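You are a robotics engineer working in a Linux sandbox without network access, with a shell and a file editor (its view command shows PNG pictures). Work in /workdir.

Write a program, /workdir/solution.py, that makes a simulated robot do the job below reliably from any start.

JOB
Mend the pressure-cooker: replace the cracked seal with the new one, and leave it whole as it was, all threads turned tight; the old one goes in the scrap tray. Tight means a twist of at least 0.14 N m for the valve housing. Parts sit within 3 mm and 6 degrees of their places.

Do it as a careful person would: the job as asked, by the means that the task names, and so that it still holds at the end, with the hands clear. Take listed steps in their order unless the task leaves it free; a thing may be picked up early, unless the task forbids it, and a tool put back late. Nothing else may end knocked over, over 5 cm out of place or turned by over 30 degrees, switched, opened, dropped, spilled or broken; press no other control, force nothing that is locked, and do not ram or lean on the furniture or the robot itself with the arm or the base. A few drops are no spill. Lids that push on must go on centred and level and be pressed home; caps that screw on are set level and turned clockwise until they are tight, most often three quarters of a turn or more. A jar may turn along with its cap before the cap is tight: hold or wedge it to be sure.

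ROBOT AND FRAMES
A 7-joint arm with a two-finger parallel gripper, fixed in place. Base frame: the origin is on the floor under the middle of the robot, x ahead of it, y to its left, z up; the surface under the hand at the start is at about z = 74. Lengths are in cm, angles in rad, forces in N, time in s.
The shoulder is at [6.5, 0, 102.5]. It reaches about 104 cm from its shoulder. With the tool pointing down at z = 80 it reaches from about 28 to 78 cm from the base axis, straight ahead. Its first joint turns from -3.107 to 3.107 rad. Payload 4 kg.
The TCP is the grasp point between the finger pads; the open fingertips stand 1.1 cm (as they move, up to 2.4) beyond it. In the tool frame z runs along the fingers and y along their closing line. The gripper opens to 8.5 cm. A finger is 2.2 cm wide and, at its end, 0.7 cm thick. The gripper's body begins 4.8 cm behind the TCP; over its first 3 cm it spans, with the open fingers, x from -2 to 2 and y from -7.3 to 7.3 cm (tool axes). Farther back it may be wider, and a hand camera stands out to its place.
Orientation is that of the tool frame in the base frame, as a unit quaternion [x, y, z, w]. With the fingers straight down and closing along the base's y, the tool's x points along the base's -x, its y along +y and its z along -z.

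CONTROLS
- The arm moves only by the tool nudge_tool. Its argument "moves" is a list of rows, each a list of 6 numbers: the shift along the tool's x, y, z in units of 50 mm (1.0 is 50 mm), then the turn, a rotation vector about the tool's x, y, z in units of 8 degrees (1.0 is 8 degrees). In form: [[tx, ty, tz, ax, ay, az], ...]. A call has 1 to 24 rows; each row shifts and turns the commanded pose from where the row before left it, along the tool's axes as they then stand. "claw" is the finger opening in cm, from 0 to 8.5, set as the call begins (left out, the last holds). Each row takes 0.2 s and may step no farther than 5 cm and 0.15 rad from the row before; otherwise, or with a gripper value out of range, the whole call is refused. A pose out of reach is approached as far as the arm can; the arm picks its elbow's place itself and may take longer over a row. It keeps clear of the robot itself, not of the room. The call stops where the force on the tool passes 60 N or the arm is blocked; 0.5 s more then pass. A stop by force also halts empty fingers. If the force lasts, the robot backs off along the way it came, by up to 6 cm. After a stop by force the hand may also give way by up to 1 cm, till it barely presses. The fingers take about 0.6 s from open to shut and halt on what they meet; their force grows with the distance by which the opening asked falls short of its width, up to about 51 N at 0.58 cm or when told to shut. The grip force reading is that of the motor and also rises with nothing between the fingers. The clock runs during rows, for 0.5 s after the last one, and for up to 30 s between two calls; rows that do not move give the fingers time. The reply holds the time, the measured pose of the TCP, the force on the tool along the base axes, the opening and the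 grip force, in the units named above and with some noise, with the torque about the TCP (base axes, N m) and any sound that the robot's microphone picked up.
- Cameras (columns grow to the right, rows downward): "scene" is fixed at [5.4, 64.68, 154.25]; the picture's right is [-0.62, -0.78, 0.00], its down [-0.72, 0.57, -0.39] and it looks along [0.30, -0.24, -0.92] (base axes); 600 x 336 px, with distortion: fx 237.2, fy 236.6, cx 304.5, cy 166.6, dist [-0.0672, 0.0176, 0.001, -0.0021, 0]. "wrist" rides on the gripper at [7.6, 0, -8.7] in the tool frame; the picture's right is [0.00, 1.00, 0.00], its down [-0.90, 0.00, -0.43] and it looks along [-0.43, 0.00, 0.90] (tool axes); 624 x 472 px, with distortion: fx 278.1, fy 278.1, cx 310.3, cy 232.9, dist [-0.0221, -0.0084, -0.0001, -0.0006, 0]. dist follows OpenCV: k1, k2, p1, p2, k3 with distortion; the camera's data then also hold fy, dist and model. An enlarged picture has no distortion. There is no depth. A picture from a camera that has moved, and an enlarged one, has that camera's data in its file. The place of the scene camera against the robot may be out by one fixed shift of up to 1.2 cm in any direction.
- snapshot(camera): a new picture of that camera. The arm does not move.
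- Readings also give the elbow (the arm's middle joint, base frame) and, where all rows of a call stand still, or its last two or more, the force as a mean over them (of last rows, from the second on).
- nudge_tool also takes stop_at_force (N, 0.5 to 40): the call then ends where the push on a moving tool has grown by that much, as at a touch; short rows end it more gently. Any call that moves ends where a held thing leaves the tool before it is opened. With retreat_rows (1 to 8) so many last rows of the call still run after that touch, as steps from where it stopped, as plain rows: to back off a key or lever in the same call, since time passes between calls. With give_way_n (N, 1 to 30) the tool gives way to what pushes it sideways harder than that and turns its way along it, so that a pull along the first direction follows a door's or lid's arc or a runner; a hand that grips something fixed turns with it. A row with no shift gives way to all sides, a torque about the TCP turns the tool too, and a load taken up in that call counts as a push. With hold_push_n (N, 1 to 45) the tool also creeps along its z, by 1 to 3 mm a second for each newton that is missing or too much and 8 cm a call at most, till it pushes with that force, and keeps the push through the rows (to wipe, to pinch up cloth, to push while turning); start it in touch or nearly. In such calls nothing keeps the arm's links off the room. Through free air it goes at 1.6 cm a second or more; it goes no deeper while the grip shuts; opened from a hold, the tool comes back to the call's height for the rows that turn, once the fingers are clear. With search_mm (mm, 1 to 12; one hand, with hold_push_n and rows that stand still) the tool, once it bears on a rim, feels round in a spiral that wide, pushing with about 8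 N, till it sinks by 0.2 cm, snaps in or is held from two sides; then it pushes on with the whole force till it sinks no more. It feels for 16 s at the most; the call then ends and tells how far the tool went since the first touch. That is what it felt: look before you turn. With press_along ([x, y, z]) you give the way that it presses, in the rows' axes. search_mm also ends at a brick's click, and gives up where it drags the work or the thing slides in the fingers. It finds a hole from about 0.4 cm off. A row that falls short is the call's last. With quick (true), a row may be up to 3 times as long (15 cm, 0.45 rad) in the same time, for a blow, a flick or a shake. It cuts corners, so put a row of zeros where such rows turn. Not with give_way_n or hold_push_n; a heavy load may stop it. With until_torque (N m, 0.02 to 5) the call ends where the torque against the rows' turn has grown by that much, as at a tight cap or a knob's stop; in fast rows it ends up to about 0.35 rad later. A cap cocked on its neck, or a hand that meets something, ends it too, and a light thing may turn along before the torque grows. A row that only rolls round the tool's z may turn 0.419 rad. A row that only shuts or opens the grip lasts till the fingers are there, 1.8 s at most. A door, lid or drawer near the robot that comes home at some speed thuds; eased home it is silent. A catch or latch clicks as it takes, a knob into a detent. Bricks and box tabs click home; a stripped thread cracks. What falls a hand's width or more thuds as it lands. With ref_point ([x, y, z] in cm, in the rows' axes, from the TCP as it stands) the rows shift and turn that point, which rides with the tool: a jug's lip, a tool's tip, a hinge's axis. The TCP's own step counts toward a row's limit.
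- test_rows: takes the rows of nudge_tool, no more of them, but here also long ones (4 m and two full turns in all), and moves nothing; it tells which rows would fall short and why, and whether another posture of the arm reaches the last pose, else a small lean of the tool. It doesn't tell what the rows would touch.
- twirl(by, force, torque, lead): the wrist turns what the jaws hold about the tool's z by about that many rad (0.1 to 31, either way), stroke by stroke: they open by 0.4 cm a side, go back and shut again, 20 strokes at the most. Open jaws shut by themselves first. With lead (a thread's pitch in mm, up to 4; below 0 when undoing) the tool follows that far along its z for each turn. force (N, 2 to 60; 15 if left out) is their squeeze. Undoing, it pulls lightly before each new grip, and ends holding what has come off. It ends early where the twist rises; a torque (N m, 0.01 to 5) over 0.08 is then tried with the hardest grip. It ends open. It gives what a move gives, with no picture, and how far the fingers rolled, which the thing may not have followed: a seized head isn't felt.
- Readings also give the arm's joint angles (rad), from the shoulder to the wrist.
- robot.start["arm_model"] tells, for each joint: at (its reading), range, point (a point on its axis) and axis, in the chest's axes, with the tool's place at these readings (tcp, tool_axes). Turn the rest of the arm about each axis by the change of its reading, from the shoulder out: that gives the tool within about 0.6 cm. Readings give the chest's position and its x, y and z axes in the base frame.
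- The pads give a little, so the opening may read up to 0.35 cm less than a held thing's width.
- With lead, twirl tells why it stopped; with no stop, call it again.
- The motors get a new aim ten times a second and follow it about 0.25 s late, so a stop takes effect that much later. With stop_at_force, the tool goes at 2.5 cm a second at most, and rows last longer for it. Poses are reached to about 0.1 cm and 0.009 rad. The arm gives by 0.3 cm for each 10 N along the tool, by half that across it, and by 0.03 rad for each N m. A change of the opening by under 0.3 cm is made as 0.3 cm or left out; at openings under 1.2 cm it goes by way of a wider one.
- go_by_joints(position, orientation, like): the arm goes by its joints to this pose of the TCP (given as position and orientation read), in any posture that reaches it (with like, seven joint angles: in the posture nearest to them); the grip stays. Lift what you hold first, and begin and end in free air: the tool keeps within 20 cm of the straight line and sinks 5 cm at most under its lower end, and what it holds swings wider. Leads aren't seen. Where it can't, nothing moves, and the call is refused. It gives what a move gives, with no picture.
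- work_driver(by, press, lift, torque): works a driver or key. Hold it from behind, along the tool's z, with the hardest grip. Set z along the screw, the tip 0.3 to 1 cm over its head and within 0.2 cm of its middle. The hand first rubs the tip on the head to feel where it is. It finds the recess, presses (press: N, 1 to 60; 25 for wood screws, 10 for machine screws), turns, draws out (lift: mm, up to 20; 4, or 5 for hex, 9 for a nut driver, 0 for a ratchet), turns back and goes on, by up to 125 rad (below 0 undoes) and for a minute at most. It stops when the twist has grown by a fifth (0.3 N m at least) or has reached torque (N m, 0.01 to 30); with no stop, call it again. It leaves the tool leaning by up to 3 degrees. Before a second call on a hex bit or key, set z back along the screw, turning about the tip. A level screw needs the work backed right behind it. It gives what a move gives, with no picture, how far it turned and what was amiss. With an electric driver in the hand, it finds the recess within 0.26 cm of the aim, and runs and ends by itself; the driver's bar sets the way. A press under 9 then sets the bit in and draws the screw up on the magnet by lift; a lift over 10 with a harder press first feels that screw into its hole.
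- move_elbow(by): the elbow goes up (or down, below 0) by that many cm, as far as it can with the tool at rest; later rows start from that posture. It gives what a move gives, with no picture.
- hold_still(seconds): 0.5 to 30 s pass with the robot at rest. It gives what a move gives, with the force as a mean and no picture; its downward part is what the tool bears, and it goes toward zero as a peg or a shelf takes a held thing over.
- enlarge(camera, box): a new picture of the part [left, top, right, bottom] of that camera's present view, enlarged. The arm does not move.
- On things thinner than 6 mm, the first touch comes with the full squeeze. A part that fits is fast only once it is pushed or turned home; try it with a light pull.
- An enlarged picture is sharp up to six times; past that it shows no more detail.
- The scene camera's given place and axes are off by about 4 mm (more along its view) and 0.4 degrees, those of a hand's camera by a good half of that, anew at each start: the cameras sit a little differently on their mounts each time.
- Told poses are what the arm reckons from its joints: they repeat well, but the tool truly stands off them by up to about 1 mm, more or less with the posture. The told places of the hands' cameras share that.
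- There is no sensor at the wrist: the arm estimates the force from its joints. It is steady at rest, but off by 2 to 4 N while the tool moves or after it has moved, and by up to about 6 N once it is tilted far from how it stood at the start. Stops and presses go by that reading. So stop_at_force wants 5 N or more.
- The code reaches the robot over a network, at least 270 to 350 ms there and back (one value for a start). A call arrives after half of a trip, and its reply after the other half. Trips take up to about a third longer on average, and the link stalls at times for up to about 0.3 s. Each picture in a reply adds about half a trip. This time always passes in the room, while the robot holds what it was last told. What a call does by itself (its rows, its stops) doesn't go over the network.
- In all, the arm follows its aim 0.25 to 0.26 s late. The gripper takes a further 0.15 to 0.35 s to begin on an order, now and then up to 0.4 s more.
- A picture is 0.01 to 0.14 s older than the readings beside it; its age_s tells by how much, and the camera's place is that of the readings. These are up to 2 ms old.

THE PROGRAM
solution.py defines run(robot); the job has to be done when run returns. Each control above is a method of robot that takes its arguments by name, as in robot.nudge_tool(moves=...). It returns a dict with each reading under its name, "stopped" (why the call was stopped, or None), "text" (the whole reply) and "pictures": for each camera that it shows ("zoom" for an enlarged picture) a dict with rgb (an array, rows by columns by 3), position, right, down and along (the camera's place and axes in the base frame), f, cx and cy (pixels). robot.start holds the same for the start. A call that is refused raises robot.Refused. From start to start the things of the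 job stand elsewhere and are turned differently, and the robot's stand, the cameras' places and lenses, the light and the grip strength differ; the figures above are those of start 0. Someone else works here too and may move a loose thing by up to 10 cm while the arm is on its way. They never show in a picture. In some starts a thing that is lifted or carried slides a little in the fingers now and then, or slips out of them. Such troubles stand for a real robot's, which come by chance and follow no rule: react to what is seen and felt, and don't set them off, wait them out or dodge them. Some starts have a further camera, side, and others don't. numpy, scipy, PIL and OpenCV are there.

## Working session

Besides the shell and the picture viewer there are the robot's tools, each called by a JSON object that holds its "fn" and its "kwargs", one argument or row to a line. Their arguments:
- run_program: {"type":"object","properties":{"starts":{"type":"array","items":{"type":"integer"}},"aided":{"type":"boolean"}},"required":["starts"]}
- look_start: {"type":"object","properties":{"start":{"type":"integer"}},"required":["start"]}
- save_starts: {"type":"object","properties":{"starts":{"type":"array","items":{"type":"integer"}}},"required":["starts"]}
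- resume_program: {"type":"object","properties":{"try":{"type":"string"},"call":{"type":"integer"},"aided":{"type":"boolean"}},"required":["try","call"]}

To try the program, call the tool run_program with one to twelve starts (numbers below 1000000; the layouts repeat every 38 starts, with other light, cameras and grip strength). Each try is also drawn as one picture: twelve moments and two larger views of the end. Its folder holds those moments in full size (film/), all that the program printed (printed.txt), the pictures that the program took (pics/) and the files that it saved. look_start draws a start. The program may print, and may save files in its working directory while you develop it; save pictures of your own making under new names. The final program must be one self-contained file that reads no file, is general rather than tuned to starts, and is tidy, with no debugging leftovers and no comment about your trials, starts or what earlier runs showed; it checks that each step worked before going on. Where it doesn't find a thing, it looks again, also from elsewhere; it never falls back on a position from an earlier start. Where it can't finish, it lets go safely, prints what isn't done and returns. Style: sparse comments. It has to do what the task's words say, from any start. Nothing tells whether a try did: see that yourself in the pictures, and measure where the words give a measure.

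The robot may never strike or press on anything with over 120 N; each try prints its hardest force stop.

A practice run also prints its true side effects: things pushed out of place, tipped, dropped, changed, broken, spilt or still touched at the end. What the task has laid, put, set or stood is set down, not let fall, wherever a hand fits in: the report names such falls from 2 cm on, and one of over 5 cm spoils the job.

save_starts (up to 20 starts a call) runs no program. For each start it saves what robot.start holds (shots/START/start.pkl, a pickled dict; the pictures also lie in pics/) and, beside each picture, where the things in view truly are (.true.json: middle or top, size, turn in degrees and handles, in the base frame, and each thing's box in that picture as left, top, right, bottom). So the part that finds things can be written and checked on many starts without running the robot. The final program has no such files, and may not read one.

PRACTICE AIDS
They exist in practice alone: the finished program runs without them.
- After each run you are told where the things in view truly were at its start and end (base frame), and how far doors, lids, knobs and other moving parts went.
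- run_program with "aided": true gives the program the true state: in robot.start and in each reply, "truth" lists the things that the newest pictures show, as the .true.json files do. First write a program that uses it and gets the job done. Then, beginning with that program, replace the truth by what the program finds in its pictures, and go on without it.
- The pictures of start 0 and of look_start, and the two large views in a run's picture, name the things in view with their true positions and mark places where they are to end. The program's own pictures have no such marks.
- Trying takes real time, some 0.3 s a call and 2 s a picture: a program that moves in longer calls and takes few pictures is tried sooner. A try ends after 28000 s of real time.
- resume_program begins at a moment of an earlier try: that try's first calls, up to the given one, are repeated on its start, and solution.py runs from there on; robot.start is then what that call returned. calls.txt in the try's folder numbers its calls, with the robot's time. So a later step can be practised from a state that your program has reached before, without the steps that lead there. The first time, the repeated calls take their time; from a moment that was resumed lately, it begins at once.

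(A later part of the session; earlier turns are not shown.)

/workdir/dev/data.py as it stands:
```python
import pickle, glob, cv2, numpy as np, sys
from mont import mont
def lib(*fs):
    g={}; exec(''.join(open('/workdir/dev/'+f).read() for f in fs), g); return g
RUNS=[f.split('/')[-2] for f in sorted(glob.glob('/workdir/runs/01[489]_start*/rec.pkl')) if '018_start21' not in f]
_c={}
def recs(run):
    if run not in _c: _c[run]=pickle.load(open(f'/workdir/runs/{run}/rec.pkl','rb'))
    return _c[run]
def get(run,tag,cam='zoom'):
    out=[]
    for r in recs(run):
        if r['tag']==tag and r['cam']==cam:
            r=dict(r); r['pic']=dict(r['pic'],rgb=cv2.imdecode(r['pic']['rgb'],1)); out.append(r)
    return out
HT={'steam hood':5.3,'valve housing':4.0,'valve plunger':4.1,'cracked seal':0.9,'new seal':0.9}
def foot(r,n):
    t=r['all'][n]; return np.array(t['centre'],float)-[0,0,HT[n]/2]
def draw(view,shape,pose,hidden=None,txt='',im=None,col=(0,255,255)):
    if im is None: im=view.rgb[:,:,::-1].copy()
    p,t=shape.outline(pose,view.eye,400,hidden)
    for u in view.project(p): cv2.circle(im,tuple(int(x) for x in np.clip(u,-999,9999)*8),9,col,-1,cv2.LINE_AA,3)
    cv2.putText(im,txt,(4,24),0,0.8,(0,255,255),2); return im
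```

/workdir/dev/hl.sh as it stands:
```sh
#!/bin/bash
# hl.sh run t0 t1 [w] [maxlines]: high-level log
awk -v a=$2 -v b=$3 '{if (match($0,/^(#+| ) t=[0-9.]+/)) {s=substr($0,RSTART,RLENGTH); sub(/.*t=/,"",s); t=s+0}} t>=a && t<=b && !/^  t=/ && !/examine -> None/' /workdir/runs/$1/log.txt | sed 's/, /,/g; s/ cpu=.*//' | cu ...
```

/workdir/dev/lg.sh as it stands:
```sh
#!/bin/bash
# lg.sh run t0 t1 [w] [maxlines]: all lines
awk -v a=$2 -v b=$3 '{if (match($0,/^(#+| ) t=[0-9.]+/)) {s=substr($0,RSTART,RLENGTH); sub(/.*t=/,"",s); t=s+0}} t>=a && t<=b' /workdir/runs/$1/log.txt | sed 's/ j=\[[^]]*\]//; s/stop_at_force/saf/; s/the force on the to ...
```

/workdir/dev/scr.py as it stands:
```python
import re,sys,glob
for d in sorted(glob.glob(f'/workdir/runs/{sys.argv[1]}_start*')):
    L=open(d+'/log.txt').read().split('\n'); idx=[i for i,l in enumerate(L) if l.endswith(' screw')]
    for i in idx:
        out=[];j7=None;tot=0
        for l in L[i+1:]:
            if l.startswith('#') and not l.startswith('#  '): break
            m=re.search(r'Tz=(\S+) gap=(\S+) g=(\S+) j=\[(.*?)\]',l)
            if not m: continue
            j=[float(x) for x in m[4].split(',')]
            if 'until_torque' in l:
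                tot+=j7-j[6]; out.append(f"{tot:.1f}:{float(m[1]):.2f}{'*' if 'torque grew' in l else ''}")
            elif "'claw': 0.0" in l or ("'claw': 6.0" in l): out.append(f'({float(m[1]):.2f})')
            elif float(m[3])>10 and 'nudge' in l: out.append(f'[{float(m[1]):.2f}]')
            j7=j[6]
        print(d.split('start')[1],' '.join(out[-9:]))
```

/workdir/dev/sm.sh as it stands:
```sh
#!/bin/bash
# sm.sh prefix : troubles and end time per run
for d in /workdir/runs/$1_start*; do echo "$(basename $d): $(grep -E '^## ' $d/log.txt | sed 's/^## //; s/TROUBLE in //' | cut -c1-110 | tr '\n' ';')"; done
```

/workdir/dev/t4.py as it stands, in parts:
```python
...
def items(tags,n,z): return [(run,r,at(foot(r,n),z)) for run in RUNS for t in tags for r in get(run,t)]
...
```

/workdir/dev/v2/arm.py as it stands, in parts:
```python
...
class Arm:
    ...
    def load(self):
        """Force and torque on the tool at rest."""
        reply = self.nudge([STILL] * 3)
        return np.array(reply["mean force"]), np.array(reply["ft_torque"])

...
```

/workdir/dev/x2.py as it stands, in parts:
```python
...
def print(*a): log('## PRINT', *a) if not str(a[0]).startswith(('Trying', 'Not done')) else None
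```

{"fn": "run_program", "kwargs": {
  "starts": [20,22,24,25,26,28,29,30,31,33,14,16],
  "aided": true
}}

```text
start 20: the program ran to its end; ended at 734 s after 414 calls; force stops 0; side effects: none; picture: runs/030_start20/film.png
truly, at the start (base frame, cm): pressure cooker middle [35.4, 59.3, 81.7], turned 138.0 degrees; new seal middle [62.1, 38.4, 74.4], turned -120.0 degrees; valve plunger middle [39.1, 55.9, 91.1], turned 138.0 degrees; steam hood middle [39.1, 55.9, 89.2], turned 138.0 degrees; cooker scrap top [69.4, 48.6, 74.4], turned 132.0 degrees
truly, at the end (base frame, cm): pressure cooker middle [35.4, 59.2, 81.7], turned 137.0 degrees; new seal middle [39.0, 55.7, 88.6], turned -94.0 degrees; valve plunger middle [39.1, 55.8, 91.1], turned 137.0 degrees; steam hood middle [39.1, 55.8, 89.2], turned 137.0 degrees; cracked seal middle [69.2, 48.5, 74.8], turned 109.0 degrees; cooker scrap top [69.4, 48.6, 74.4], turned 132.0 degrees; scrap tray middle [69.4, 48.6, 75.3], turned 132.0 degrees; leaflet middle [78.9, 76.3, 87.3], turned -60.0 degrees
Trying again: the plunger does not come off.
Trying again: the housing has slipped out.

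start 22: the program ran to its end; ended at 632 s after 341 calls; force stops 0; side effects: none; picture: runs/030_start22/film.png
truly, at the start (base frame, cm): pressure cooker middle [30.9, 66.1, 81.7], turned 62.0 degrees; new seal middle [40.0, 43.1, 74.4], turned -172.0 degrees; valve plunger middle [28.6, 61.6, 91.1], turned 62.0 degrees; steam hood middle [28.6, 61.6, 89.2], turned 62.0 degrees; cooker scrap top [62.0, 56.3, 74.4], turned -25.0 degrees
truly, at the end (base frame, cm): pressure cooker middle [30.7, 65.9, 81.7], turned 62.0 degrees; valve plunger middle [28.4, 61.5, 91.1], turned 62.0 degrees; steam hood middle [28.4, 61.5, 89.2], turned 63.0 degrees; cracked seal middle [61.8, 56.3, 74.8], turned 48.0 degrees; cooker scrap top [62.0, 56.4, 74.4], turned -25.0 degrees; scrap tray middle [62.0, 56.4, 75.3], turned -25.0 degrees; leaflet middle [62.2, 89.1, 87.3], turned -55.0 degrees

start 24: the program ran to its end; ended at 636 s after 351 calls; force stops 0; side effects: none; picture: runs/030_start24/film.png
truly, at the start (base frame, cm): pressure cooker middle [36.9, 53.4, 81.7], turned 64.0 degrees; new seal middle [49.3, 37.8, 74.4], turned 179.0 degrees; valve plunger middle [34.7, 48.9, 91.1], turned 64.0 degrees; steam hood middle [34.7, 48.9, 89.2], turned 64.0 degrees; cooker scrap top [61.2, 40.1, 74.4], turned -54.0 degrees; scrap tray middle [61.2, 40.1, 75.3], turned -54.0 degrees
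truly, at the end (base frame, cm): pressure cooker middle [37.0, 53.1, 81.7], turned 61.0 degrees; valve plunger middle [34.6, 48.8, 91.1], turned 62.0 degrees; steam hood middle [34.6, 48.7, 89.2], turned 63.0 degrees; cracked seal middle [61.3, 40.2, 74.8], turned 38.0 degrees; cooker scrap top [61.3, 40.1, 74.4], turned -54.0 degrees; scrap tray middle [61.3, 40.1, 75.3], turned -54.0 degrees; leaflet middle [64.1, 74.6, 87.3], turned -51.0 degrees
Trying again: something is in the way of the new seal.

start 25: the program ran to its end; ended at 637 s after 339 calls; force stops 0; side effects: none; picture: runs/030_start25/film.png
truly, at the start (base frame, cm): pressure cooker middle [32.5, 66.4, 81.7], turned 64.0 degrees; new seal middle [52.8, 41.7, 74.4], turned -158.0 degrees; valve plunger middle [30.3, 61.9, 91.1], turned 64.0 degrees; steam hood middle [30.3, 61.9, 89.2], turned 64.0 degrees; cooker scrap top [61.9, 54.9, 74.4], turned -65.0 degrees
truly, at the end (base frame, cm): pressure cooker middle [32.4, 66.1, 81.7], turned 64.0 degrees; valve plunger middle [30.3, 61.7, 91.1], turned 63.0 degrees; steam hood middle [30.3, 61.6, 89.2], turned 65.0 degrees; cracked seal middle [62.1, 54.9, 74.8], turned 42.0 degrees; cooker scrap top [62.0, 55.0, 74.4], turned -65.0 degrees; scrap tray middle [62.0, 55.0, 75.3], turned -65.0 degrees

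start 26: the program ran to its end; ended at 645 s after 356 calls; force stops 0; side effects: none; picture: runs/030_start26/film.png
truly, at the start (base frame, cm): pressure cooker middle [68.2, 16.0, 81.7], turned -12.0 degrees; new seal middle [62.3, -11.6, 74.4], turned -28.0 degrees; valve plunger middle [63.3, 17.0, 91.1], turned -12.0 degrees; steam hood middle [63.3, 17.0, 89.2], turned -12.0 degrees; cooker scrap top [78.0, -15.5, 74.4], turned -66.0 degrees
truly, at the end (base frame, cm): pressure cooker middle [67.6, 15.2, 81.7], turned -20.0 degrees; steam hood middle [62.9, 16.9, 89.2], turned -9.0 degrees; cracked seal middle [78.1, -15.6, 74.8], turned -41.0 degrees; cooker scrap top [78.0, -15.5, 74.4], turned -66.0 degrees; scrap tray middle [78.0, -15.5, 75.3], turned -66.0 degrees; leaflet middle [103.1, 9.2, 87.3], turned -86.0 degrees

start 28: the program ran to its end; ended at 630 s after 337 calls; force stops 0; side effects: none; picture: runs/030_start28/film.png
truly, at the start (base frame, cm): pressure cooker middle [33.6, 57.2, 81.7], turned 110.0 degrees; new seal middle [48.8, 36.7, 74.4], turned -83.0 degrees; valve plunger middle [35.3, 52.5, 91.1], turned 110.0 degrees; steam hood middle [35.3, 52.5, 89.2], turned 110.0 degrees; cooker scrap top [64.5, 33.7, 74.4], turned -60.0 degrees
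truly, at the end (base frame, cm): pressure cooker middle [33.5, 56.9, 81.7], turned 110.0 degrees; valve plunger middle [35.3, 52.2, 91.1], turned 111.0 degrees; steam hood middle [35.2, 52.2, 89.2], turned 110.0 degrees; cracked seal middle [64.6, 33.9, 74.8], turned 79.0 degrees; cooker scrap top [64.6, 33.8, 74.4], turned -60.0 degrees; scrap tray middle [64.6, 33.8, 75.3], turned -60.0 degrees

start 29: the program ran to its end; ended at 595 s after 342 calls; force stops 0; side effects: none; picture: runs/030_start29/film.png
truly, at the start (base frame, cm): pressure cooker middle [68.9, -15.4, 81.7], turned 7.0 degrees; new seal middle [49.8, -43.4, 74.4], turned 122.0 degrees; valve plunger middle [64.0, -16.1, 91.1], turned 7.0 degrees; steam hood middle [64.0, -16.1, 89.2], turned 7.0 degrees; cooker scrap top [60.0, -48.7, 74.4], turned -135.0 degrees
truly, at the end (base frame, cm): pressure cooker middle [68.8, -15.4, 81.7], turned 8.0 degrees; new seal middle [63.8, -16.0, 88.6], turned 173.0 degrees; valve plunger middle [63.9, -16.1, 91.1], turned 8.0 degrees; steam hood middle [63.9, -16.1, 89.2], turned 9.0 degrees; cracked seal middle [60.1, -48.6, 74.8], turned -2.0 degrees; cooker scrap top [60.0, -48.7, 74.4], turned -135.0 degrees; scrap tray middle [60.0, -48.7, 75.3], turned -135.0 degrees; leaflet middle [93.8, -38.9, 87.3], turned -131.0 degrees

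start 30: the program ran to its end; ended at 731 s after 390 calls; force stops 0; side effects: none; picture: runs/030_start30/film.png
truly, at the start (base frame, cm): pressure cooker middle [24.3, 67.6, 81.7], turned 110.0 degrees; new seal middle [36.6, 43.7, 74.4], turned -113.0 degrees; valve plunger middle [26.0, 62.9, 91.1], turned 110.0 degrees; steam hood middle [26.0, 62.9, 89.2], turned 110.0 degrees; cooker scrap top [51.1, 49.1, 74.4], turned -11.0 degrees
truly, at the end (base frame, cm): pressure cooker middle [24.3, 67.6, 81.7], turned 110.0 degrees; valve plunger middle [26.0, 63.0, 91.1], turned 111.0 degrees; steam hood middle [26.0, 62.9, 89.2], turned 110.0 degrees; cracked seal middle [51.0, 49.2, 74.8], turned 85.0 degrees; cooker scrap top [51.1, 49.1, 74.4], turned -11.0 degrees; scrap tray middle [51.1, 49.1, 75.3], turned -11.0 degrees; leaflet middle [54.2, 83.7, 87.3], turned -36.0 degrees
Trying again: the housing has slipped out.

start 31: the program ran to its end; ended at 661 s after 370 calls; force stops 0; side effects: none; picture: runs/030_start31/film.png
truly, at the start (base frame, cm): pressure cooker middle [33.8, 62.0, 81.7], turned 63.0 degrees; new seal middle [50.5, 49.7, 74.4], turned 172.0 degrees; steam hood middle [31.5, 57.5, 89.2], turned 63.0 degrees; cooker scrap top [71.0, 49.2, 74.4], turned -33.0 degrees
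truly, at the end (base frame, cm): pressure cooker middle [34.3, 61.6, 81.7], turned 56.0 degrees; valve plunger middle [31.5, 57.5, 91.1], turned 23.0 degrees; steam hood middle [31.5, 57.5, 89.2], turned 66.0 degrees; cracked seal middle [71.0, 49.5, 74.8], turned 37.0 degrees; cooker scrap top [71.0, 49.3, 74.4], turned -33.0 degrees; scrap tray middle [71.0, 49.3, 75.3], turned -33.0 degrees
Trying again: the plunger has slipped out.
Trying again: the plunger is not between the fingers.

start 33: the program ran to its end; ended at 600 s after 338 calls; force stops 0; side effects: none; picture: runs/030_start33/film.png
truly, at the start (base frame, cm): pressure cooker middle [56.1, -36.7, 81.7], turned 5.0 degrees; new seal middle [19.6, -57.6, 74.4], turned 150.0 degrees; valve plunger middle [51.2, -37.1, 91.1], turned 5.0 degrees; steam hood middle [51.2, -37.1, 89.2], turned 5.0 degrees; cooker scrap top [35.3, -61.8, 74.4], turned -93.0 degrees; scrap tray middle [35.3, -61.8, 75.3], turned -93.0 degrees
truly, at the end (base frame, cm): pressure cooker middle [56.1, -36.7, 81.7], turned 4.0 degrees; new seal middle [51.1, -37.0, 88.6], turned -176.0 degrees; valve plunger middle [51.2, -37.1, 91.1], turned -1.0 degrees; steam hood middle [51.1, -37.0, 89.2], turned 10.0 degrees; cracked seal middle [35.3, -61.8, 74.8], turned -21.0 degrees; cooker scrap top [35.3, -61.8, 74.4], turned -93.0 degrees; scrap tray middle [35.3, -61.8, 75.3], turned -93.0 degrees

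start 14: the program ran to its end; ended at 764 s after 407 calls; force stops 0; side effects: none; picture: runs/030_start14/film.png
truly, at the start (base frame, cm): pressure cooker middle [42.3, 63.3, 81.7], turned 49.0 degrees; new seal middle [51.1, 33.4, 74.4], turned -31.0 degrees; valve plunger middle [39.0, 59.6, 91.1], turned 49.0 degrees; steam hood middle [39.0, 59.6, 89.2], turned 49.0 degrees; cooker scrap top [61.5, 44.6, 74.4], turned -19.0 degrees
truly, at the end (base frame, cm): pressure cooker middle [42.3, 63.2, 81.7], turned 49.0 degrees; valve plunger middle [39.1, 59.4, 91.1], turned 94.0 degrees; steam hood middle [39.0, 59.5, 89.2], turned 52.0 degrees; cracked seal middle [61.6, 44.6, 74.8], turned 27.0 degrees; cooker scrap top [61.5, 44.6, 74.4], turned -19.0 degrees; scrap tray middle [61.5, 44.6, 75.3], turned -19.0 degrees
Trying again: the housing has slipped out.

start 16: the program ran to its end; ended at 738 s after 423 calls; force stops 0; side effects: none; picture: runs/030_start16/film.png
truly, at the start (base frame, cm): pressure cooker middle [33.7, 56.7, 81.7], turned 82.0 degrees; new seal middle [52.8, 30.5, 74.4], turned 171.0 degrees; steam hood middle [33.1, 51.8, 89.2], turned 82.0 degrees; cooker scrap top [64.2, 42.1, 74.4], turned -134.0 degrees
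truly, at the end (base frame, cm): pressure cooker middle [34.1, 56.7, 81.7], turned 78.0 degrees; steam hood middle [33.0, 51.8, 89.2], turned 88.0 degrees; cracked seal middle [64.4, 42.1, 74.8], turned 56.0 degrees; cooker scrap top [64.2, 42.1, 74.4], turned -134.0 degrees; scrap tray middle [64.2, 42.1, 75.3], turned -134.0 degrees; leaflet middle [70.4, 72.6, 87.3], turned -34.0 degrees
Trying again: the plunger does not go down onto the valve.
Trying again: the hood does not go down onto the valve.
```

```bash
cd /workdir/dev; ./sm.sh 030; python3 scr.py 030; for d in ../runs/030_start*; do echo -n "$(basename $d | cut -d t -f3): "; grep gained $d/log.txt | awk '{s+=$3} END {printf "%.2f; ", s}'; done
```

```text
030_start14: t=200.2 put_down: the housing has slipped out;END 763.9;
030_start16: t=407.8 offer: the plunger does not go down onto the valve;t=660.0 offer: the hood does not go down onto the valve;END 737.3;
030_start20: t=222.9 take: the plunger does not come off;t=433.1 sight_valve: the housing has slipped out;END 734.3;
030_start22: END 631.6;
030_start24: t=323.5 take: something is in the way of the new seal;END 635.7;
030_start25: END 636.4;
030_start26: END 644.7;
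030_start28: END 630.0;
030_start29: END 595.3;
030_start30: t=426.6 sight_valve: the housing has slipped out;END 730.9;
030_start31: t=367.5 sight_valve: the plunger has slipped out;t=382.1 take: the plunger is not between the fingers;END 660.7;
030_start33: END 600.1;
14 12.8:-0.08 (0.07) 15.3:-0.10 15.4:0.07 17.2:-0.10 (-0.10) 17.4:-0.28* 17.6:-0.30* (-0.10)
16 12.0:0.02 (0.16) 14.4:0.29 14.5:0.32 16.1:0.23 (0.13) 16.5:0.00* 16.5:0.09* (0.25)
20 12.5:0.10 (-0.06) 15.0:0.02 15.1:-0.07 16.8:-0.05 (-0.01) 17.1:-0.17* 17.3:-0.32* (-0.01)
22 12.7:-0.03 (0.07) 15.2:-0.01 15.3:0.16 16.9:-0.06 (0.04) 17.4:-0.10* 17.4:-0.18* (0.03)
24 12.0:0.13 (0.15) 14.4:0.06 14.5:0.03 15.5:0.02* (0.00) 16.4:-0.21* 16.5:-0.22* (-0.03)
25 12.7:-0.06 (-0.01) 15.2:-0.09 15.3:-0.08 17.0:0.13 (-0.09) 17.4:-0.24* 17.5:-0.27* (-0.06)
26 12.2:0.16 (-0.18) 13.7:0.29* 16.1:-0.04 16.2:-0.04 (0.18) 16.8:-0.11* 16.9:-0.14* (0.03)
28 12.2:-0.01 (-0.02) 14.5:0.06 14.6:0.00 16.2:-0.03 (0.08) 16.7:-0.05* 16.7:-0.13* (-0.05)
29 12.2:0.09 (0.12) 14.6:0.07 14.7:0.09 16.3:-0.01 (0.08) 16.8:-0.03* 16.8:-0.11* (0.05)
30 10.2:0.11* 12.7:0.23 (0.02) 14.5:0.25* 17.0:0.10 (-0.06) 17.2:-0.05* 17.4:0.06* (0.14)
31 12.5:0.06 (0.03) 14.9:0.11 15.0:0.20 16.7:0.15 (0.05) 17.1:-0.21* 17.1:-0.14* (0.06)
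33 12.1:0.10 (0.24) 14.5:0.21 14.6:0.18 16.2:0.12 (0.01) 16.5:-0.08* 16.6:-0.01* (0.07)
14: 18.87; 16: 18.88; 20: 18.93; 22: 18.91; 24: 18.91; 25: 18.92; 26: 19.08; 28: 18.91; 29: 18.93; 30: 18.86; 31: 18.93; 33: 18.88; 
```

```bash
cd /workdir/dev; ./hl.sh 030_start16 380 440 150 40; echo; ./lg.sh 030_start16 398 409 | cut -c1-170 | head -14
```

```text
   fit pic52 n=1 span=0.6 Pose([31.18,29.73,74.0] tilt 0 s=0.79) d=[-0.04,-0.02,0.0]
#   examine -> Pose([31.18,29.73,74.0] tilt 0 s=0.79) err=[-0.02,0.03,0.05] ttilt=0
#   follow -> True slide=1.53 foot=[-0.7,0.0,4.0] axis=[0.2,-0.0,-0.98]
# t=387.2 offer plunger 89.00
# t=387.2 sight_valve 92.50
   fit pic55 n=1 span=1.2 Pose([33.12,51.77,87.0] tilt 0 s=0.91) d=[0.02,0.05,0.0]
#   sight_valve -> None valve=[33.12,51.77,0.0]
#   follow -> True slide=1.53 foot=[-0.7,0.0,4.0] axis=[0.2,-0.0,-0.98]
#   follow -> True slide=1.56 foot=[-0.7,0.0,4.0] axis=[0.2,-0.0,-0.98]
# t=404.0 lower 89.00
#   follow -> True slide=1.56 foot=[-0.7,0.0,4.0] axis=[0.2,-0.0,-0.98]
#   follow -> True slide=1.59 foot=[-0.7,0.0,4.0] axis=[0.2,-0.0,-0.98]
#   lower -> 0.62 
## t=407.8 TROUBLE in offer: the plunger does not go down onto the valve
# t=407.8 back_off
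# t=411.7 fit_next
# t=411.7 clear_away plunger
#   free_spot -> [31.12,29.77,74.0] 
# t=411.7 put_down [31.12,29.77,74.0]
#   follow -> True slide=1.62 foot=[-0.7,0.0,4.0] axis=[0.2,-0.0,-0.98]
# t=418.9 lower 74.00
#   follow -> True slide=1.56 foot=[-0.7,0.0,4.0] axis=[0.2,-0.0,-0.98]
#   follow -> True slide=1.56 foot=[-0.7,0.0,4.0] axis=[0.2,-0.0,-0.98]
#   lower -> 0.60 
# t=426.0 find plunger
#   grasp ->  [31.15,29.83,78.01] roll=0.00 lean=0.10 w=0.7 ready=1
   fit pic63 n=1 span=1.5 Pose([31.04,29.62,74.0] tilt 0 s=0.82) d=[-0.09,-0.19,0.0]
#   examine -> Pose([31.04,29.62,74.0] tilt 0 s=0.82) err=[0.04,0.02,0.05] ttilt=0
#   find -> Pose([31.04,29.62,74.0] tilt 0 s=0.82) 
#   grasp ->  [30.98,29.54,78.09] roll=0.00 lean=0.20 w=0.7 ready=1
#   clear_away -> Pose([31.04,29.62,74.0] tilt 0 s=0.82) 
# t=428.8 take plunger Pose([31.04,29.62,74.0] tilt 0 s=0.82)
#   grasp ->  [30.98,29.54,78.09] roll=0.00 lean=0.20 w=0.7 ready=1
   fit pic64 n=1 span=0.6 Pose([31.0,29.61,74.0] tilt 0 s=0.78) d=[-0.04,-0.01,0.0]
#   examine -> Pose([31.0,29.61,74.0] tilt 0 s=0.78) err=[0.0,0.01,0.05] ttilt=0
#   follow -> True slide=0.00 foot=[-0.79,0.0,4.08] axis=[0.2,-0.0,-0.98]
# t=439.3 offer plunger 89.00
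# t=439.3 sight_valve 92.50

  t=399.6 nudge1  p=[32.92,51.35,95.55] F=[0.9,0.5,-0.6] Tz=0.22 gap=0.68 g=47.0  
  t=400.7 nudge1  p=[32.98,51.4,95.54] F=[-0.5,-0.4,-0.4] Tz=0.18 gap=0.68 g=46.9  
  t=401.8 nudge1  p=[32.98,51.4,95.53] F=[-0.4,-0.2,-0.3] Tz=0.18 gap=0.68 g=46.9  
  t=402.9 nudge1  p=[32.84,51.37,95.5] F=[0.6,1.0,0.1] Tz=0.17 gap=0.68 g=47.2  
  t=404.0 nudge1  p=[32.92,51.47,95.46] F=[0.4,0.8,0.1] Tz=0.09 gap=0.68 g=46.7  
# t=404.0 lower 89.00
  t=405.8 nudge6 {'saf': 6} p=[32.93,51.5,95.21] F=[2.2,1.6,-0.4] Tz=0.1 gap=0.68 g=47.1 stopped in row 4: F
#   follow -> True slide=1.56 foot=[-0.7,0.0,4.0] axis=[0.2,-0.0,-0.98]
  t=407.8 nudge5 {'saf': 6} p=[32.89,51.45,95.24] F=[2.2,-0.2,0.9] Tz=0.19 gap=0.68 g=47.0 stopped in row 4: F
#   follow -> True slide=1.59 foot=[-0.7,0.0,4.0] axis=[0.2,-0.0,-0.98]
#   lower -> 0.62 
## t=407.8 TROUBLE in offer: the plunger does not go down onto the valve
# t=407.8 back_off
```

```bash
cd /workdir/dev; ./hl.sh 030_start16 635 700 150 40; echo; ./lg.sh 030_start16 648 661 | cut -c1-170 | head -14
```

```text
   fit pic87 n=1 span=0.6 Pose([50.93,33.22,74.0] tilt 0 s=0.93) d=[0.01,-0.01,0.0]
#   examine -> Pose([50.93,33.22,74.0] tilt 0 s=0.93) err=[0.03,0.02,0.05] ttilt=0
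#   follow -> True slide=0.00 foot=[-0.37,0.0,3.63] axis=[0.1,-0.0,-0.99]
# t=639.5 offer hood 86.53
# t=639.5 sight_valve 94.60
   fit pic90 n=1 span=1.2 Pose([33.07,51.77,87.0] tilt 0 s=0.75) d=[0.02,0.07,0.0]
#   sight_valve -> None valve=[33.07,51.77,0.0]
#   follow -> True slide=-0.78 foot=[-0.37,0.0,3.63] axis=[0.1,-0.0,-0.99]
#   follow -> True slide=-0.81 foot=[-0.37,0.0,3.63] axis=[0.1,-0.0,-0.99]
# t=651.9 lower 86.53
#   follow -> True slide=-0.84 foot=[-0.37,0.0,3.63] axis=[0.1,-0.0,-0.99]
#   follow -> True slide=-0.87 foot=[-0.37,0.0,3.63] axis=[0.1,-0.0,-0.99]
#   lower -> 0.50 
## t=660.0 TROUBLE in offer: the hood does not go down onto the valve
# t=660.0 back_off
# t=664.0 fit_next
# t=664.0 clear_away hood
#   free_spot -> [42.07,32.77,74.0] 
# t=664.0 put_down [42.07,32.77,74.0]
#   follow -> True slide=-0.84 foot=[-0.37,0.0,3.63] axis=[0.1,-0.0,-0.99]
# t=671.0 lower 74.00
#   follow -> True slide=-0.81 foot=[-0.37,0.0,3.63] axis=[0.1,-0.0,-0.99]
#   follow -> True slide=-0.81 foot=[-0.37,0.0,3.63] axis=[0.1,-0.0,-0.99]
#   lower -> 0.34 
# t=678.4 find hood
#   grasp ->  [42.03,32.72,77.61] roll=0.00 lean=0.00 w=5.3 ready=1
   fit pic98 n=2 span=1.5 Pose([41.98,32.62,74.0] tilt 0 s=1.00) d=[-0.05,-0.1,0.0]
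#   examine -> Pose([41.98,32.62,74.0] tilt 0 s=1.00) err=[0.08,0.02,0.05] ttilt=0
#   find -> Pose([41.98,32.62,74.0] tilt 0 s=1.00) 
#   grasp ->  [41.98,32.62,77.61] roll=0.00 lean=0.00 w=5.3 ready=1
#   clear_away -> Pose([41.98,32.62,74.0] tilt 0 s=1.00) 
# t=681.0 take hood Pose([41.98,32.62,74.0] tilt 0 s=1.00)
#   grasp ->  [41.98,32.62,77.61] roll=0.00 lean=0.00 w=5.3 ready=1
   fit pic99 n=1 span=0.6 Pose([41.95,32.64,74.0] tilt 0 s=0.92) d=[-0.03,0.01,0.0]
#   examine -> Pose([41.95,32.64,74.0] tilt 0 s=0.92) err=[0.05,0.04,0.05] ttilt=0
#   follow -> True slide=0.00 foot=[-0.04,-0.0,3.63] axis=[0.01,0.0,-1.0]
# t=689.6 offer hood 86.53
# t=689.6 sight_valve 94.60
   fit pic102 n=1 span=1.2 Pose([33.07,51.75,87.0] tilt 0 s=0.77) d=[0.0,-0.03,0.0]
#   sight_valve -> None valve=[33.07,51.75,0.0]

  t=650.2 nudge2  p=[33.1,51.89,97.49] F=[0.2,-1.2,0.2] Tz=0.17 gap=5.21 g=46.7  
#   follow -> True slide=-0.81 foot=[-0.37,0.0,3.63] axis=[0.1,-0.0,-0.99]
  t=651.9 nudge1  p=[33.13,51.85,96.34] F=[1.2,-1.5,1.3] Tz=0.11 gap=5.21 g=46.3  
# t=651.9 lower 86.53
  t=657.8 nudge24 {'saf': 6} p=[33.11,51.97,89.81] F=[0.3,-0.1,0.9] Tz=0.2 gap=5.21 g=45.8 stopped in row 24: F
#   follow -> True slide=-0.84 foot=[-0.37,0.0,3.63] axis=[0.1,-0.0,-0.99]
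  t=660.0 nudge5 {'saf': 6} p=[33.1,51.96,89.82] F=[0.0,-0.1,1.2] Tz=0.1 gap=5.21 g=46.3 stopped in row 4: F
#   follow -> True slide=-0.87 foot=[-0.37,0.0,3.63] axis=[0.1,-0.0,-0.99]
#   lower -> 0.50 
## t=660.0 TROUBLE in offer: the hood does not go down onto the valve
# t=660.0 back_off
```

```bash
cd /workdir/dev; cat > sl.py <<'EOF'
import pickle,sys,re,glob,numpy as np
TN = {'cracked seal': 'cracked seal', 'new seal': 'new seal', 'plunger': 'valve plunger', 'housing': 'valve housing', 'hood': 'steam hood'}
run=sys.argv[1]; a,b=int(sys.argv[2]),int(sys.argv[3]); name=TN[sys.argv[4]]
R=pickle.load(open(f'/workdir/runs/{run}/rec.pkl','rb'))
for i in range(a,b+1):
    r=R[i]; t=r['truth'].get(name)
    if t: print(i,r['t'],t['t'],'tool',np.round((np.array(t['centre'])-r['p'])@r['R'],2),'tilt',t.get('tilt'),'lean',np.round(np.arcsin(r['R'][2,0]),2),r['gap'])
print(t)
EOF
python3 sl.py 030_start16 52 62 plunger; python3 sl.py 030_start16 87 97 hood
```

```text
52 382.9 382.9 tool [-0.44 -0.04  2.04] tilt 0 lean 0.2 2.95
53 385.3 385.3 tool [-0.44 -0.04  1.95] tilt 0 lean 0.2 0.68
54 387.2 387.2 tool [-0.8  -0.07  4.07] tilt 1 lean 0.2 0.68
55 395.2 394.1 tool [-0.78 -0.03  4.11] tilt 1 lean 0.19 0.68
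56 395.2 395.2 tool [-0.78 -0.03  4.12] tilt 1 lean 0.19 0.68
57 397.9 397.9 tool [-0.78 -0.04  4.06] tilt 1 lean 0.2 0.68
58 405.8 405.8 tool [-0.76 -0.13  4.08] tilt 0 lean 0.2 0.68
59 407.8 407.8 tool [-0.77 -0.08  4.11] tilt 1 lean 0.2 0.68
60 416.5 416.5 tool [-0.74 -0.08  4.16] tilt 2 lean 0.19 0.68
61 420.4 420.4 tool [-0.8  -0.02  4.06] tilt 0 lean 0.2 0.68
62 422.3 422.3 tool [-0.8  -0.02  4.06] tilt 0 lean 0.2 0.68
{'name': 'valve plunger', 'centre': [31.0, 29.6, 76.1], 'size': [2.2, 2.2, 4.1], 'yaw': 61.0, 'tilt': 0, 'foot_top_z': [74.0, 78.1], 't': 422.3}
87 635.0 635.0 tool [-0.27 -0.07  1.05] tilt 0 lean 0.1 8.04
88 637.6 637.6 tool [-0.28 -0.06  0.97] tilt 0 lean 0.1 5.24
89 639.5 639.5 tool [-0.31 -0.03  0.97] tilt 0 lean 0.1 5.24
90 647.4 647.4 tool [-0.44 -0.1   0.43] tilt 2 lean 0.1 5.21
91 647.4 647.4 tool [-0.44 -0.1   0.44] tilt 2 lean 0.1 5.21
92 650.2 650.2 tool [-0.46 -0.02  0.45] tilt 2 lean 0.1 5.21
93 657.8 657.8 tool [-0.46 -0.04  0.5 ] tilt 2 lean 0.1 5.21
94 660.0 660.0 tool [-0.47 -0.13  0.4 ] tilt 2 lean 0.1 5.21
95 668.5 668.5 tool [-0.45 -0.06  0.46] tilt 2 lean 0.1 5.21
96 672.7 672.7 tool [-0.47 -0.05  0.5 ] tilt 2 lean 0.1 5.21
97 674.7 674.7 tool [-0.47 -0.05  0.5 ] tilt 2 lean 0.1 5.21
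{'name': 'steam hood', 'centre': [41.9, 32.6, 76.7], 'size': [5.4, 5.2, 5.3], 'yaw': 68.0, 'tilt': 2, 'foot_top_z': [74.0, 79.5], 't': 674.7}
```

```bash
cd /workdir/dev; cat > sl2.py <<'EOF'
import pickle,sys,re,glob,numpy as np
W={'cracked seal':2.55,'new seal':2.3,'valve plunger':.68,'valve housing':3.9,'steam hood':5.25}
for d in sorted(sum([glob.glob(f'/workdir/runs/{x}_start*') for x in sys.argv[1:]],[])):
    try: R=pickle.load(open(d+'/rec.pkl','rb'))
    except Exception: continue
    last={}
    for i,r in enumerate(R):
        if not isinstance(r,dict) or 'truth' not in r or 'p' not in r: break
        for n,w in W.items():
            t=r['truth'].get(n)
            if not t or abs(t['t']-r['t'])>1.5: continue
            c=(np.array(t['centre'])-r['p'])@r['R']
            held=abs(r['gap']-w)<0.3 and np.linalg.norm(c)<5.5 and abs(c[1])<0.5
            if held and n in last and i-last[n][0]<4:
                dlt=c-last[n][1]
                if np.linalg.norm(dlt[[0,2]])>0.24 or abs(t.get('tilt',0)-last[n][2])>3:
                    print(d[14:],i,n[:9],'d',np.round(dlt,2),'from',np.round(last[n][1][[0,2]],1),'tilt',last[n][2],'->',t.get('tilt'),'lean %.2f %.2f'%(last[n][3],np.arcsin(r['R'][2,0])),'z %.0f'%r['p'][2])
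            if held: last[n]=(i,c,t.get('tilt',0),np.arcsin(r['R'][2,0]))
            else: last.pop(n,None)
EOF
python3 sl2.py 023 024 025 028 030 | awk '{l1=$(NF-3); l2=$(NF-2); if ((l1-l2)^2<0.0025) print}' | cut -c1-130 | head -60
```

```text
023_start1 70 steam hoo d [ 0.03  0.03 -0.48] from [0.1 1. ] tilt 0 -> 0 lean -0.01 -0.01 z 98
023_start7 53 valve plu d [-0.03 -0.01  0.7 ] from [-0.1  2. ] tilt 0 -> 0 lean -0.00 -0.00 z 81
024_start10 33 cracked s d [ 0.    0.08 -0.04] from [-0.   2.1] tilt 5 -> 1 lean 0.12 0.12 z 77
024_start36 24 valve hou d [-0.03  0.07  0.28] from [-0.1  2.2] tilt 1 -> 0 lean 0.00 0.00 z 80
024_start36 25 valve hou d [ 0.07 -0.05 -0.44] from [-0.1  2.5] tilt 0 -> 0 lean 0.00 0.00 z 78
024_start6 22 valve hou d [-0.02  0.05  0.69] from [-0.1  0.9] tilt 0 -> 0 lean 0.00 0.01 z 80
024_start8 23 valve plu d [0.04 0.03 0.36] from [-0.2  1.9] tilt 0 -> 0 lean 0.01 0.01 z 99
028_start15 21 valve hou d [-0.23 -0.15 -0.08] from [-0.   0.8] tilt 1 -> 1 lean -0.00 0.00 z 80
028_start5 81 valve hou d [-0.01 -0.03  0.52] from [0.2 1.1] tilt 0 -> 0 lean -0.00 -0.00 z 80
028_start5 82 valve hou d [0.01 0.02 1.01] from [0.2 1.6] tilt 0 -> 0 lean -0.00 -0.00 z 99
028_start5 107 valve hou d [-0.01 -0.07  0.3 ] from [0.3 1.1] tilt 0 -> 0 lean -0.00 -0.01 z 98
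030_start16 54 valve plu d [-0.37 -0.04  2.11] from [-0.4  2. ] tilt 0 -> 1 lean 0.20 0.20 z 81
030_start16 90 steam hoo d [-0.12 -0.07 -0.54] from [-0.3  1. ] tilt 0 -> 2 lean 0.10 0.10 z 98
030_start20 28 valve plu d [ 0.03 -0.02  0.99] from [-0.1  1.9] tilt 0 -> 0 lean -0.00 -0.00 z 94
030_start20 34 valve plu d [-0.1  -0.06  0.27] from [0.1 1.9] tilt 0 -> 0 lean -0.01 -0.01 z 81
030_start20 96 steam hoo d [0.12 0.04 0.82] from [-0.1  0.9] tilt 0 -> 0 lean 0.00 0.00 z 98
030_start26 50 new seal d [0.03 0.1  0.34] from [0.2 2. ] tilt 0 -> 0 lean -0.00 -0.00 z 95
030_start26 78 steam hoo d [-0.03 -0.04 -0.42] from [0.1 1. ] tilt 0 -> 0 lean -0.00 0.00 z 99
030_start29 23 valve hou d [-0.05 -0.2   0.61] from [-0.   0.6] tilt 2 -> 2 lean 0.00 0.00 z 80
```

```bash
cd /workdir/dev; ./hl.sh 030_start24 305 345 150 24; echo; ./lg.sh 030_start24 316 324 | cut -c1-190 | grep "t=" | head -6; echo; ./hl.sh 030_start31 358 410 150 36
```

```text
   fit pic41 n=1 span=1.5 Pose([49.22,37.74,74.0] tilt 0 s=1.01) d=[-0.04,-0.0,0.0]
#   examine -> Pose([49.22,37.74,74.0] tilt 0 s=1.01) err=[-0.08,-0.06,0.05] ttilt=0
#   find -> Pose([49.22,37.74,74.0] tilt 0 s=1.01) 
#   grasp ->  [48.61,36.49,76.34] roll=0.41 lean=0.95 w=2.3 ready=0
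# t=319.4 take new seal Pose([49.22,37.74,74.0] tilt 0 s=1.01)
#   grasp ->  [48.61,36.49,76.34] roll=0.41 lean=0.95 w=2.3 ready=0
## t=323.5 TROUBLE in take: something is in the way of the new seal
# t=323.5 back_off
# t=328.7 fit_next
# t=328.7 clear_away new seal
# t=328.7 find new seal
#   grasp ->  [49.17,36.93,76.67] roll=0.81 lean=0.55 w=2.3 ready=1
   fit pic42 n=1 span=1.5 Pose([49.25,37.73,74.0] tilt 0 s=0.99) d=[0.03,-0.01,0.0]
#   examine -> Pose([49.25,37.73,74.0] tilt 0 s=0.99) err=[-0.05,-0.07,0.05] ttilt=0
#   find -> Pose([49.25,37.73,74.0] tilt 0 s=0.99) 
#   grasp ->  [49.21,36.92,76.67] roll=0.81 lean=0.55 w=2.3 ready=1
#   clear_away -> Pose([49.25,37.73,74.0] tilt 0 s=0.99) 
# t=339.2 take new seal Pose([49.25,37.73,74.0] tilt 0 s=0.99)
#   grasp ->  [49.21,36.92,76.67] roll=0.81 lean=0.55 w=2.3 ready=1
   fit pic43 n=1 span=0.6 Pose([49.26,37.7,74.0] tilt 0 s=1.01) d=[0.01,-0.03,0.0]
#   examine -> Pose([49.26,37.7,74.0] tilt 0 s=1.01) err=[-0.04,-0.1,0.05] ttilt=0

  t=318.4 nudge6 {'claw': 4.2,'saf': 12} p=[47.9,34.87,82.05] F=[0.9,-2.0,-3.5] Tz=0.57 gap=4.21 g=0.0  
  t=319.4 nudge1  p=[47.9,34.86,82.05] F=[0.9,-1.9,-3.5] Tz=0.57 gap=4.21 g=0.0  
#   examine -> Pose([49.22,37.74,74.0] tilt 0 s=1.01) err=[-0.08,-0.06,0.05] ttilt=0
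# t=319.4 take new seal Pose([49.22,37.74,74.0] tilt 0 s=1.01)
  t=323.5 nudge12 {'saf': 12} p=[48.31,36.01,78.66] F=[0.7,-1.2,-0.6] Tz=0.4 gap=4.21 g=0.1 stopped in row 10: F
## t=323.5 TROUBLE in take: something is in the way of the new seal

   fit pic52 n=1 span=0.6 Pose([56.32,39.41,74.0] tilt 0 s=0.86) d=[-0.04,-0.06,0.0]
#   examine -> Pose([56.32,39.41,74.0] tilt 0 s=0.86) err=[-0.08,0.01,0.05] ttilt=0
#   follow -> True slide=0.00 foot=[-0.06,0.0,3.93] axis=[0.0,0.0,-1.0]
# t=364.9 offer plunger 89.00
# t=364.9 sight_valve 92.50
## t=367.5 TROUBLE in sight_valve: the plunger has slipped out
# t=367.5 back_off
# t=370.8 fit_next
# t=370.8 clear_away plunger
# t=370.8 find plunger
#   grasp ->  [56.38,39.47,78.0] roll=0.00 lean=0.00 w=0.7 ready=1
   fit pic55 n=1 span=1.5 Pose([56.41,39.5,74.0] tilt 0 s=0.85) d=[0.03,0.03,0.0]
#   examine -> Pose([56.41,39.5,74.0] tilt 0 s=0.85) err=[-0.09,-0.0,0.05] ttilt=0
#   find -> Pose([56.41,39.5,74.0] tilt 0 s=0.85) 
#   grasp ->  [56.41,39.5,78.0] roll=0.00 lean=0.00 w=0.7 ready=1
#   clear_away -> Pose([56.41,39.5,74.0] tilt 0 s=0.85) 
# t=378.1 take plunger Pose([56.41,39.5,74.0] tilt 0 s=0.85)
#   grasp ->  [56.41,39.5,78.0] roll=0.00 lean=0.00 w=0.7 ready=1
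   fit pic56 n=1 span=0.6 Pose([57.14,38.9,74.0] tilt 0 s=0.08) d=[0.72,-0.6,0.0]
## t=382.1 TROUBLE in take: the plunger is not between the fingers
# t=382.1 back_off
# t=388.2 fit_next
# t=388.2 clear_away plunger
# t=388.2 find plunger
#   grasp ->  [56.41,39.5,78.0] roll=-0.80 lean=0.00 w=0.7 ready=1
   fit pic57 n=1 span=1.5 Pose([57.9,39.87,74.0] tilt 0 s=0.03) d=[1.48,0.37,0.0]
   fit pic58 n=41 span=2.5 Pose([53.81,37.13,74.54] tilt 5 s=0.10) d=[-2.61,-2.37,0.54]
# t=397.8 search plunger []
# t=397.8 survey 0.66 52 114
#   survey -> [<<run_path>.View object at 0x7fcf567ae09,True] 
   fit pic60 n=41 span=2.2 Pose([54.36,46.41,74.1] tilt 1 s=0.78) d=[-0.01,-0.14,0.1]
#   examine -> Pose([54.36,46.41,74.1] tilt 1 s=0.78) err=[-0.04,0.19,0.15] ttilt=0
```

```bash
cd /workdir/dev; grep -A3 "t=319.4 take" ../runs/030_start24/log.txt | tail -2 | cut -c1-400; grep -B8 "t=319.4 take" ../runs/030_start24/log.txt | grep -E "grasp|nudge" | cut -c1-220; grep -E "free_spot" ../runs/030_start24/log.txt; python3 pv.py 2 620 030_start24:0,41
```

```text
  t=323.5 nudge12 {'stop_at_force': 12} p=[48.31, 36.01, 78.66] F=[0.7, -1.2, -0.6] Tz=0.4 gap=4.21 g=0.1 j=[-0.21, 1.21, -0.89, 2.18, 0.02, -0.59, 1.12] stopped in row 10: the force on the tool changed by as much as was asked; the commanded pose now lies on the row's line, as far along as the tool got 
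## t=323.5 TROUBLE in take: something is in the way of the new seal
  t=306.4 nudge8  p=[61.96, 39.66, 97.34] F=[-0.2, -1.4, -3.6] Tz=0.29 gap=4.21 g=0.2 j=[0.51, 1.11, 0.01, 0.26, -0.25, 1.78, -1.12]  
  t=311.3 nudge20 {'claw': 4.2} p=[47.87, 34.92, 97.46] F=[1.3, -1.7, -2.8] Tz=0.44 gap=4.21 g=0.0 j=[-0.4, 0.69, -1.13, 2.14, -0.17, -0.14, 0.93]  
  t=318.4 nudge6 {'claw': 4.2, 'stop_at_force': 12} p=[47.9, 34.87, 82.05] F=[0.9, -2.0, -3.5] Tz=0.57 gap=4.21 g=0.0 j=[-0.26, 1.12, -0.93, 2.22, 0.0, -0.54, 1.09]  
  t=319.4 nudge1  p=[47.9, 34.86, 82.05] F=[0.9, -1.9, -3.5] Tz=0.57 gap=4.21 g=0.0 j=[-0.26, 1.12, -0.93, 2.22, 0.0, -0.54, 1.09]  
#   grasp ->  [48.61, 36.49, 76.34] roll=0.41 lean=0.95 w=2.3 ready=0
#   free_spot -> [42.7, 27.84, 74.0] 
#   free_spot -> [54.66, 24.65, 74.0] 
#   free_spot -> [46.59, 16.58, 74.0] 
```

View /workdir/dev/m.png

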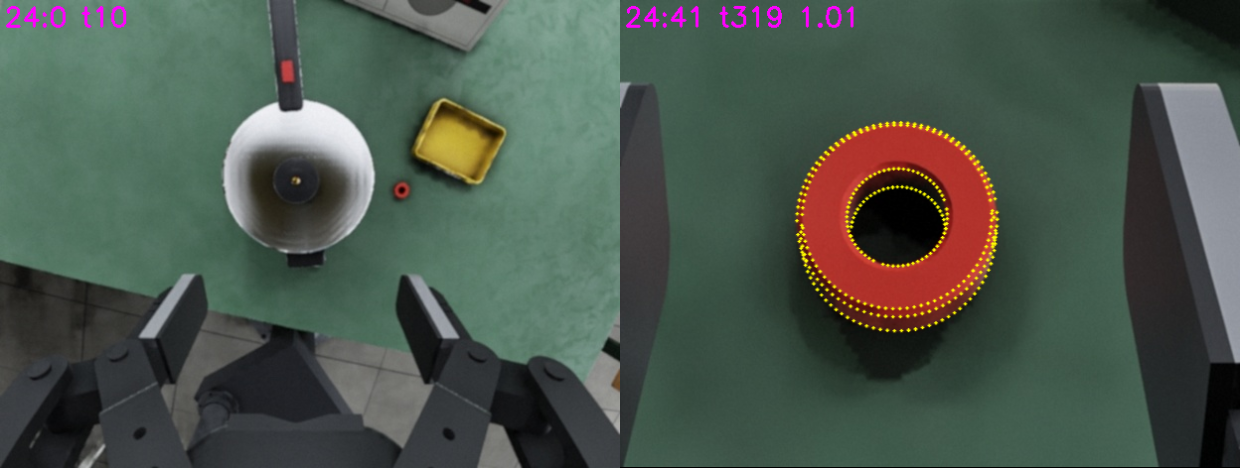

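```bash
cd /workdir/dev; cat pl.py; for d in ../runs/030_start* ../runs/028_start*; do echo -n "$(basename $d | cut -d t -f3): "; grep -A1 -E "take (new seal|plunger|housing|hood)" $d/log.txt | grep grasp | awk '{printf "%s/%s ", substr($7,6), substr($8,6)}' | sed 's/-\?0.00/0/g'; echo; done
```

```text
# offline planner check: ideal physics, count steps till a part stands ready
import pickle, sys, numpy as np, types
from data import lib
G=lib('arm.py','see.py','parts.py','eyes.py','job.py'); globals().update(G)
import pv
def fake(run):
    s=int(run.split('start')[1])%38
    st=pickle.load(open(f'/workdir/shots/{s}/start.pkl','rb'))
    m=Mender(types.SimpleNamespace(start=st))
    R=pv.rec(run); T=R[3]['truth']
    m.valve=at(T['steam hood']['centre'],0)
    def V(n):
        r=R[n]; return View(dict(r['pic'],rgb=cv2.imdecode(r['pic']['rgb'],1)[:,:,::-1]))
    v=V(0); m.tray=spot_tray(v)[0]; m.room.add(v,m.valve)
    for k,p in st['pictures'].items():
        if k!='wrist': m.room.add(View(p),m.valve)
    m.stack=[]; m.places[NEW_SEAL]=Pose(at(T['new seal']['centre'],74))
    return m
def sim(m,part,pose):
    arm=m.arm; out=[]
    for i in range(6):
        try: g=m.grasp(part,pose)
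        except Trouble as e: return out+['X']
        if pose.tilt<0.1 and g.ready and i: return out
        axis=pose.axis@g.R; e=endwise(axis); axis=unit(axis*([0,1,0] if e else [1,0,1]))
        out.append(('e' if e else 's')+'%.1f'%np.arcsin(g.R[2,0])+('C%d'%m.crowding(g.p,g.R,g.opening,part,pose) if m.crowding(g.p,g.R,g.opening,part,pose) else ''))
        arm.hold=types.SimpleNamespace(part=part,axis=axis); spot=m.free_spot()
        R=arm.lean_out(spot+6*UP,arm.facing(spot,e*np.pi/2,np.clip(part.stance(axis)[0],*LEANS)))
        a=R@axis
        if part.shape is RING and a[2]<0: a=-a
        pose=part.nearest_rest(Pose(spot-a*part.shape.height/2,a),74)
    return out+['LOOP']
if __name__=='__main__':
    rng=np.random.default_rng(1)
    for run in sys.argv[2:]:
        m=fake(run); res=[]
        for k in range(int(sys.argv[1])):
            part=[HOOD,HOUSING,PLUNGER][k%3]
            while True:
                p=at(m.valve,74)+rng.uniform(10.3+part.shape.radius,22)*heading(rng.uniform(0,6.3))
                if m.room.free(p[None])[0]: break
            rs=part.rests(p,[heading(rng.uniform(0,6.3))]); pose=rs[-1] if rng.random()<0.7 else rs[rng.integers(len(rs))]
            res.append(f"{part.name[2]}{apart(p,m.valve):.0f}/{apart(p,m.arm.shoulder):.0f}:"+','.join(sim(m,part,pose)))
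        print(run[9:],' '.join(res))
14: 0/0.36 0/0 -0.55/-0.10 0.03/1.05 0/0.02 -0.80/0 -0.80/0.15 0/0 0/0.15 
16: 0/0.06 0/0 0/0 -0.40/0 0/0.20 0/0.20 0/0 0/0.10 0/0 
20: 0/0.26 0/0 0/0 0/0 0/0.35 0/0 -0.40/0 -1.51/-0.25 0/0 0/0 
22: 0/0.28 0/0 0/0 0/0 0/0 0/0.05 0/0.15 
24: 0/0 0/0 0/0 0.41/0.95 0.81/0.55 0/0 0/0 0/0 
25: 0/0.30 0/0 0/0 0/0.15 0/0 0/0.20 0/0 
26: 0/0.10 0/0 0/0 0/0 0/0.10 0/0 0/0 
28: 0/0.10 0/0 0/0 0.41/0.55 0/0.10 0/0 0/0.15 
29: 0/0.10 0/0 0/0 -0.40/0.20 0/0.10 0/0 0/0 
30: 0/0.30 0/0 0/0 0/0 0/0 0/0 -1.73/-0.55 0/0 0/0.20 
31: 0/0.20 0/0 0/0 -1.20/0.15 0/0 0/0 0.40/0 -0.40/0 0/0 
33: 0/0.06 0/0 0/0 0/0 0/0 0/0 0/0 
12: 0/0.26 0/0 0/0 0/0 0/0 0/0 0/0.15 
13: 0/0.14 0/0 0/0 0/0.15 0/0 0/0 0/0 0/0 -0.40/0 
14: 0/0.36 0/0 0/0.02 -0.80/0 0/0 0.67/0.20 
15: 0/0.22 0/0 0/0 -0.40/0 0/0 0/0.05 0/0 
16: 0/0.06 0/0 0/0 -0.40/0 0/0 0/0.20 0/0 
17: 0/0.20 0/0 0/0 0.41/0.65 0/0.10 0/0.20 0/0.15 
19: 0/0.16 0/0 0/0 -0.40/0.25 0/0.10 0/0.20 0/0.15 
21: 0/0.32 0/0 0/0 0/0 0/0 0/0 0/0.15 
27: 0/0.14 0/0 0/0 0/0 0/0 0/0 0/0.20 
36: 0/0.18 0/0 0/0 0/0 0/0 0/0.15 0/0 
5: 0/0.26 0/0 0/0 0/0.10 0/0 0.40/0 0.55/1.05 0/0 0/-0.40 0/-0.55 0/0 0/0.15 
7: 0/0.26 0/0 0/0 0/0.05 0/0.10 0/0.20 0/0 
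```

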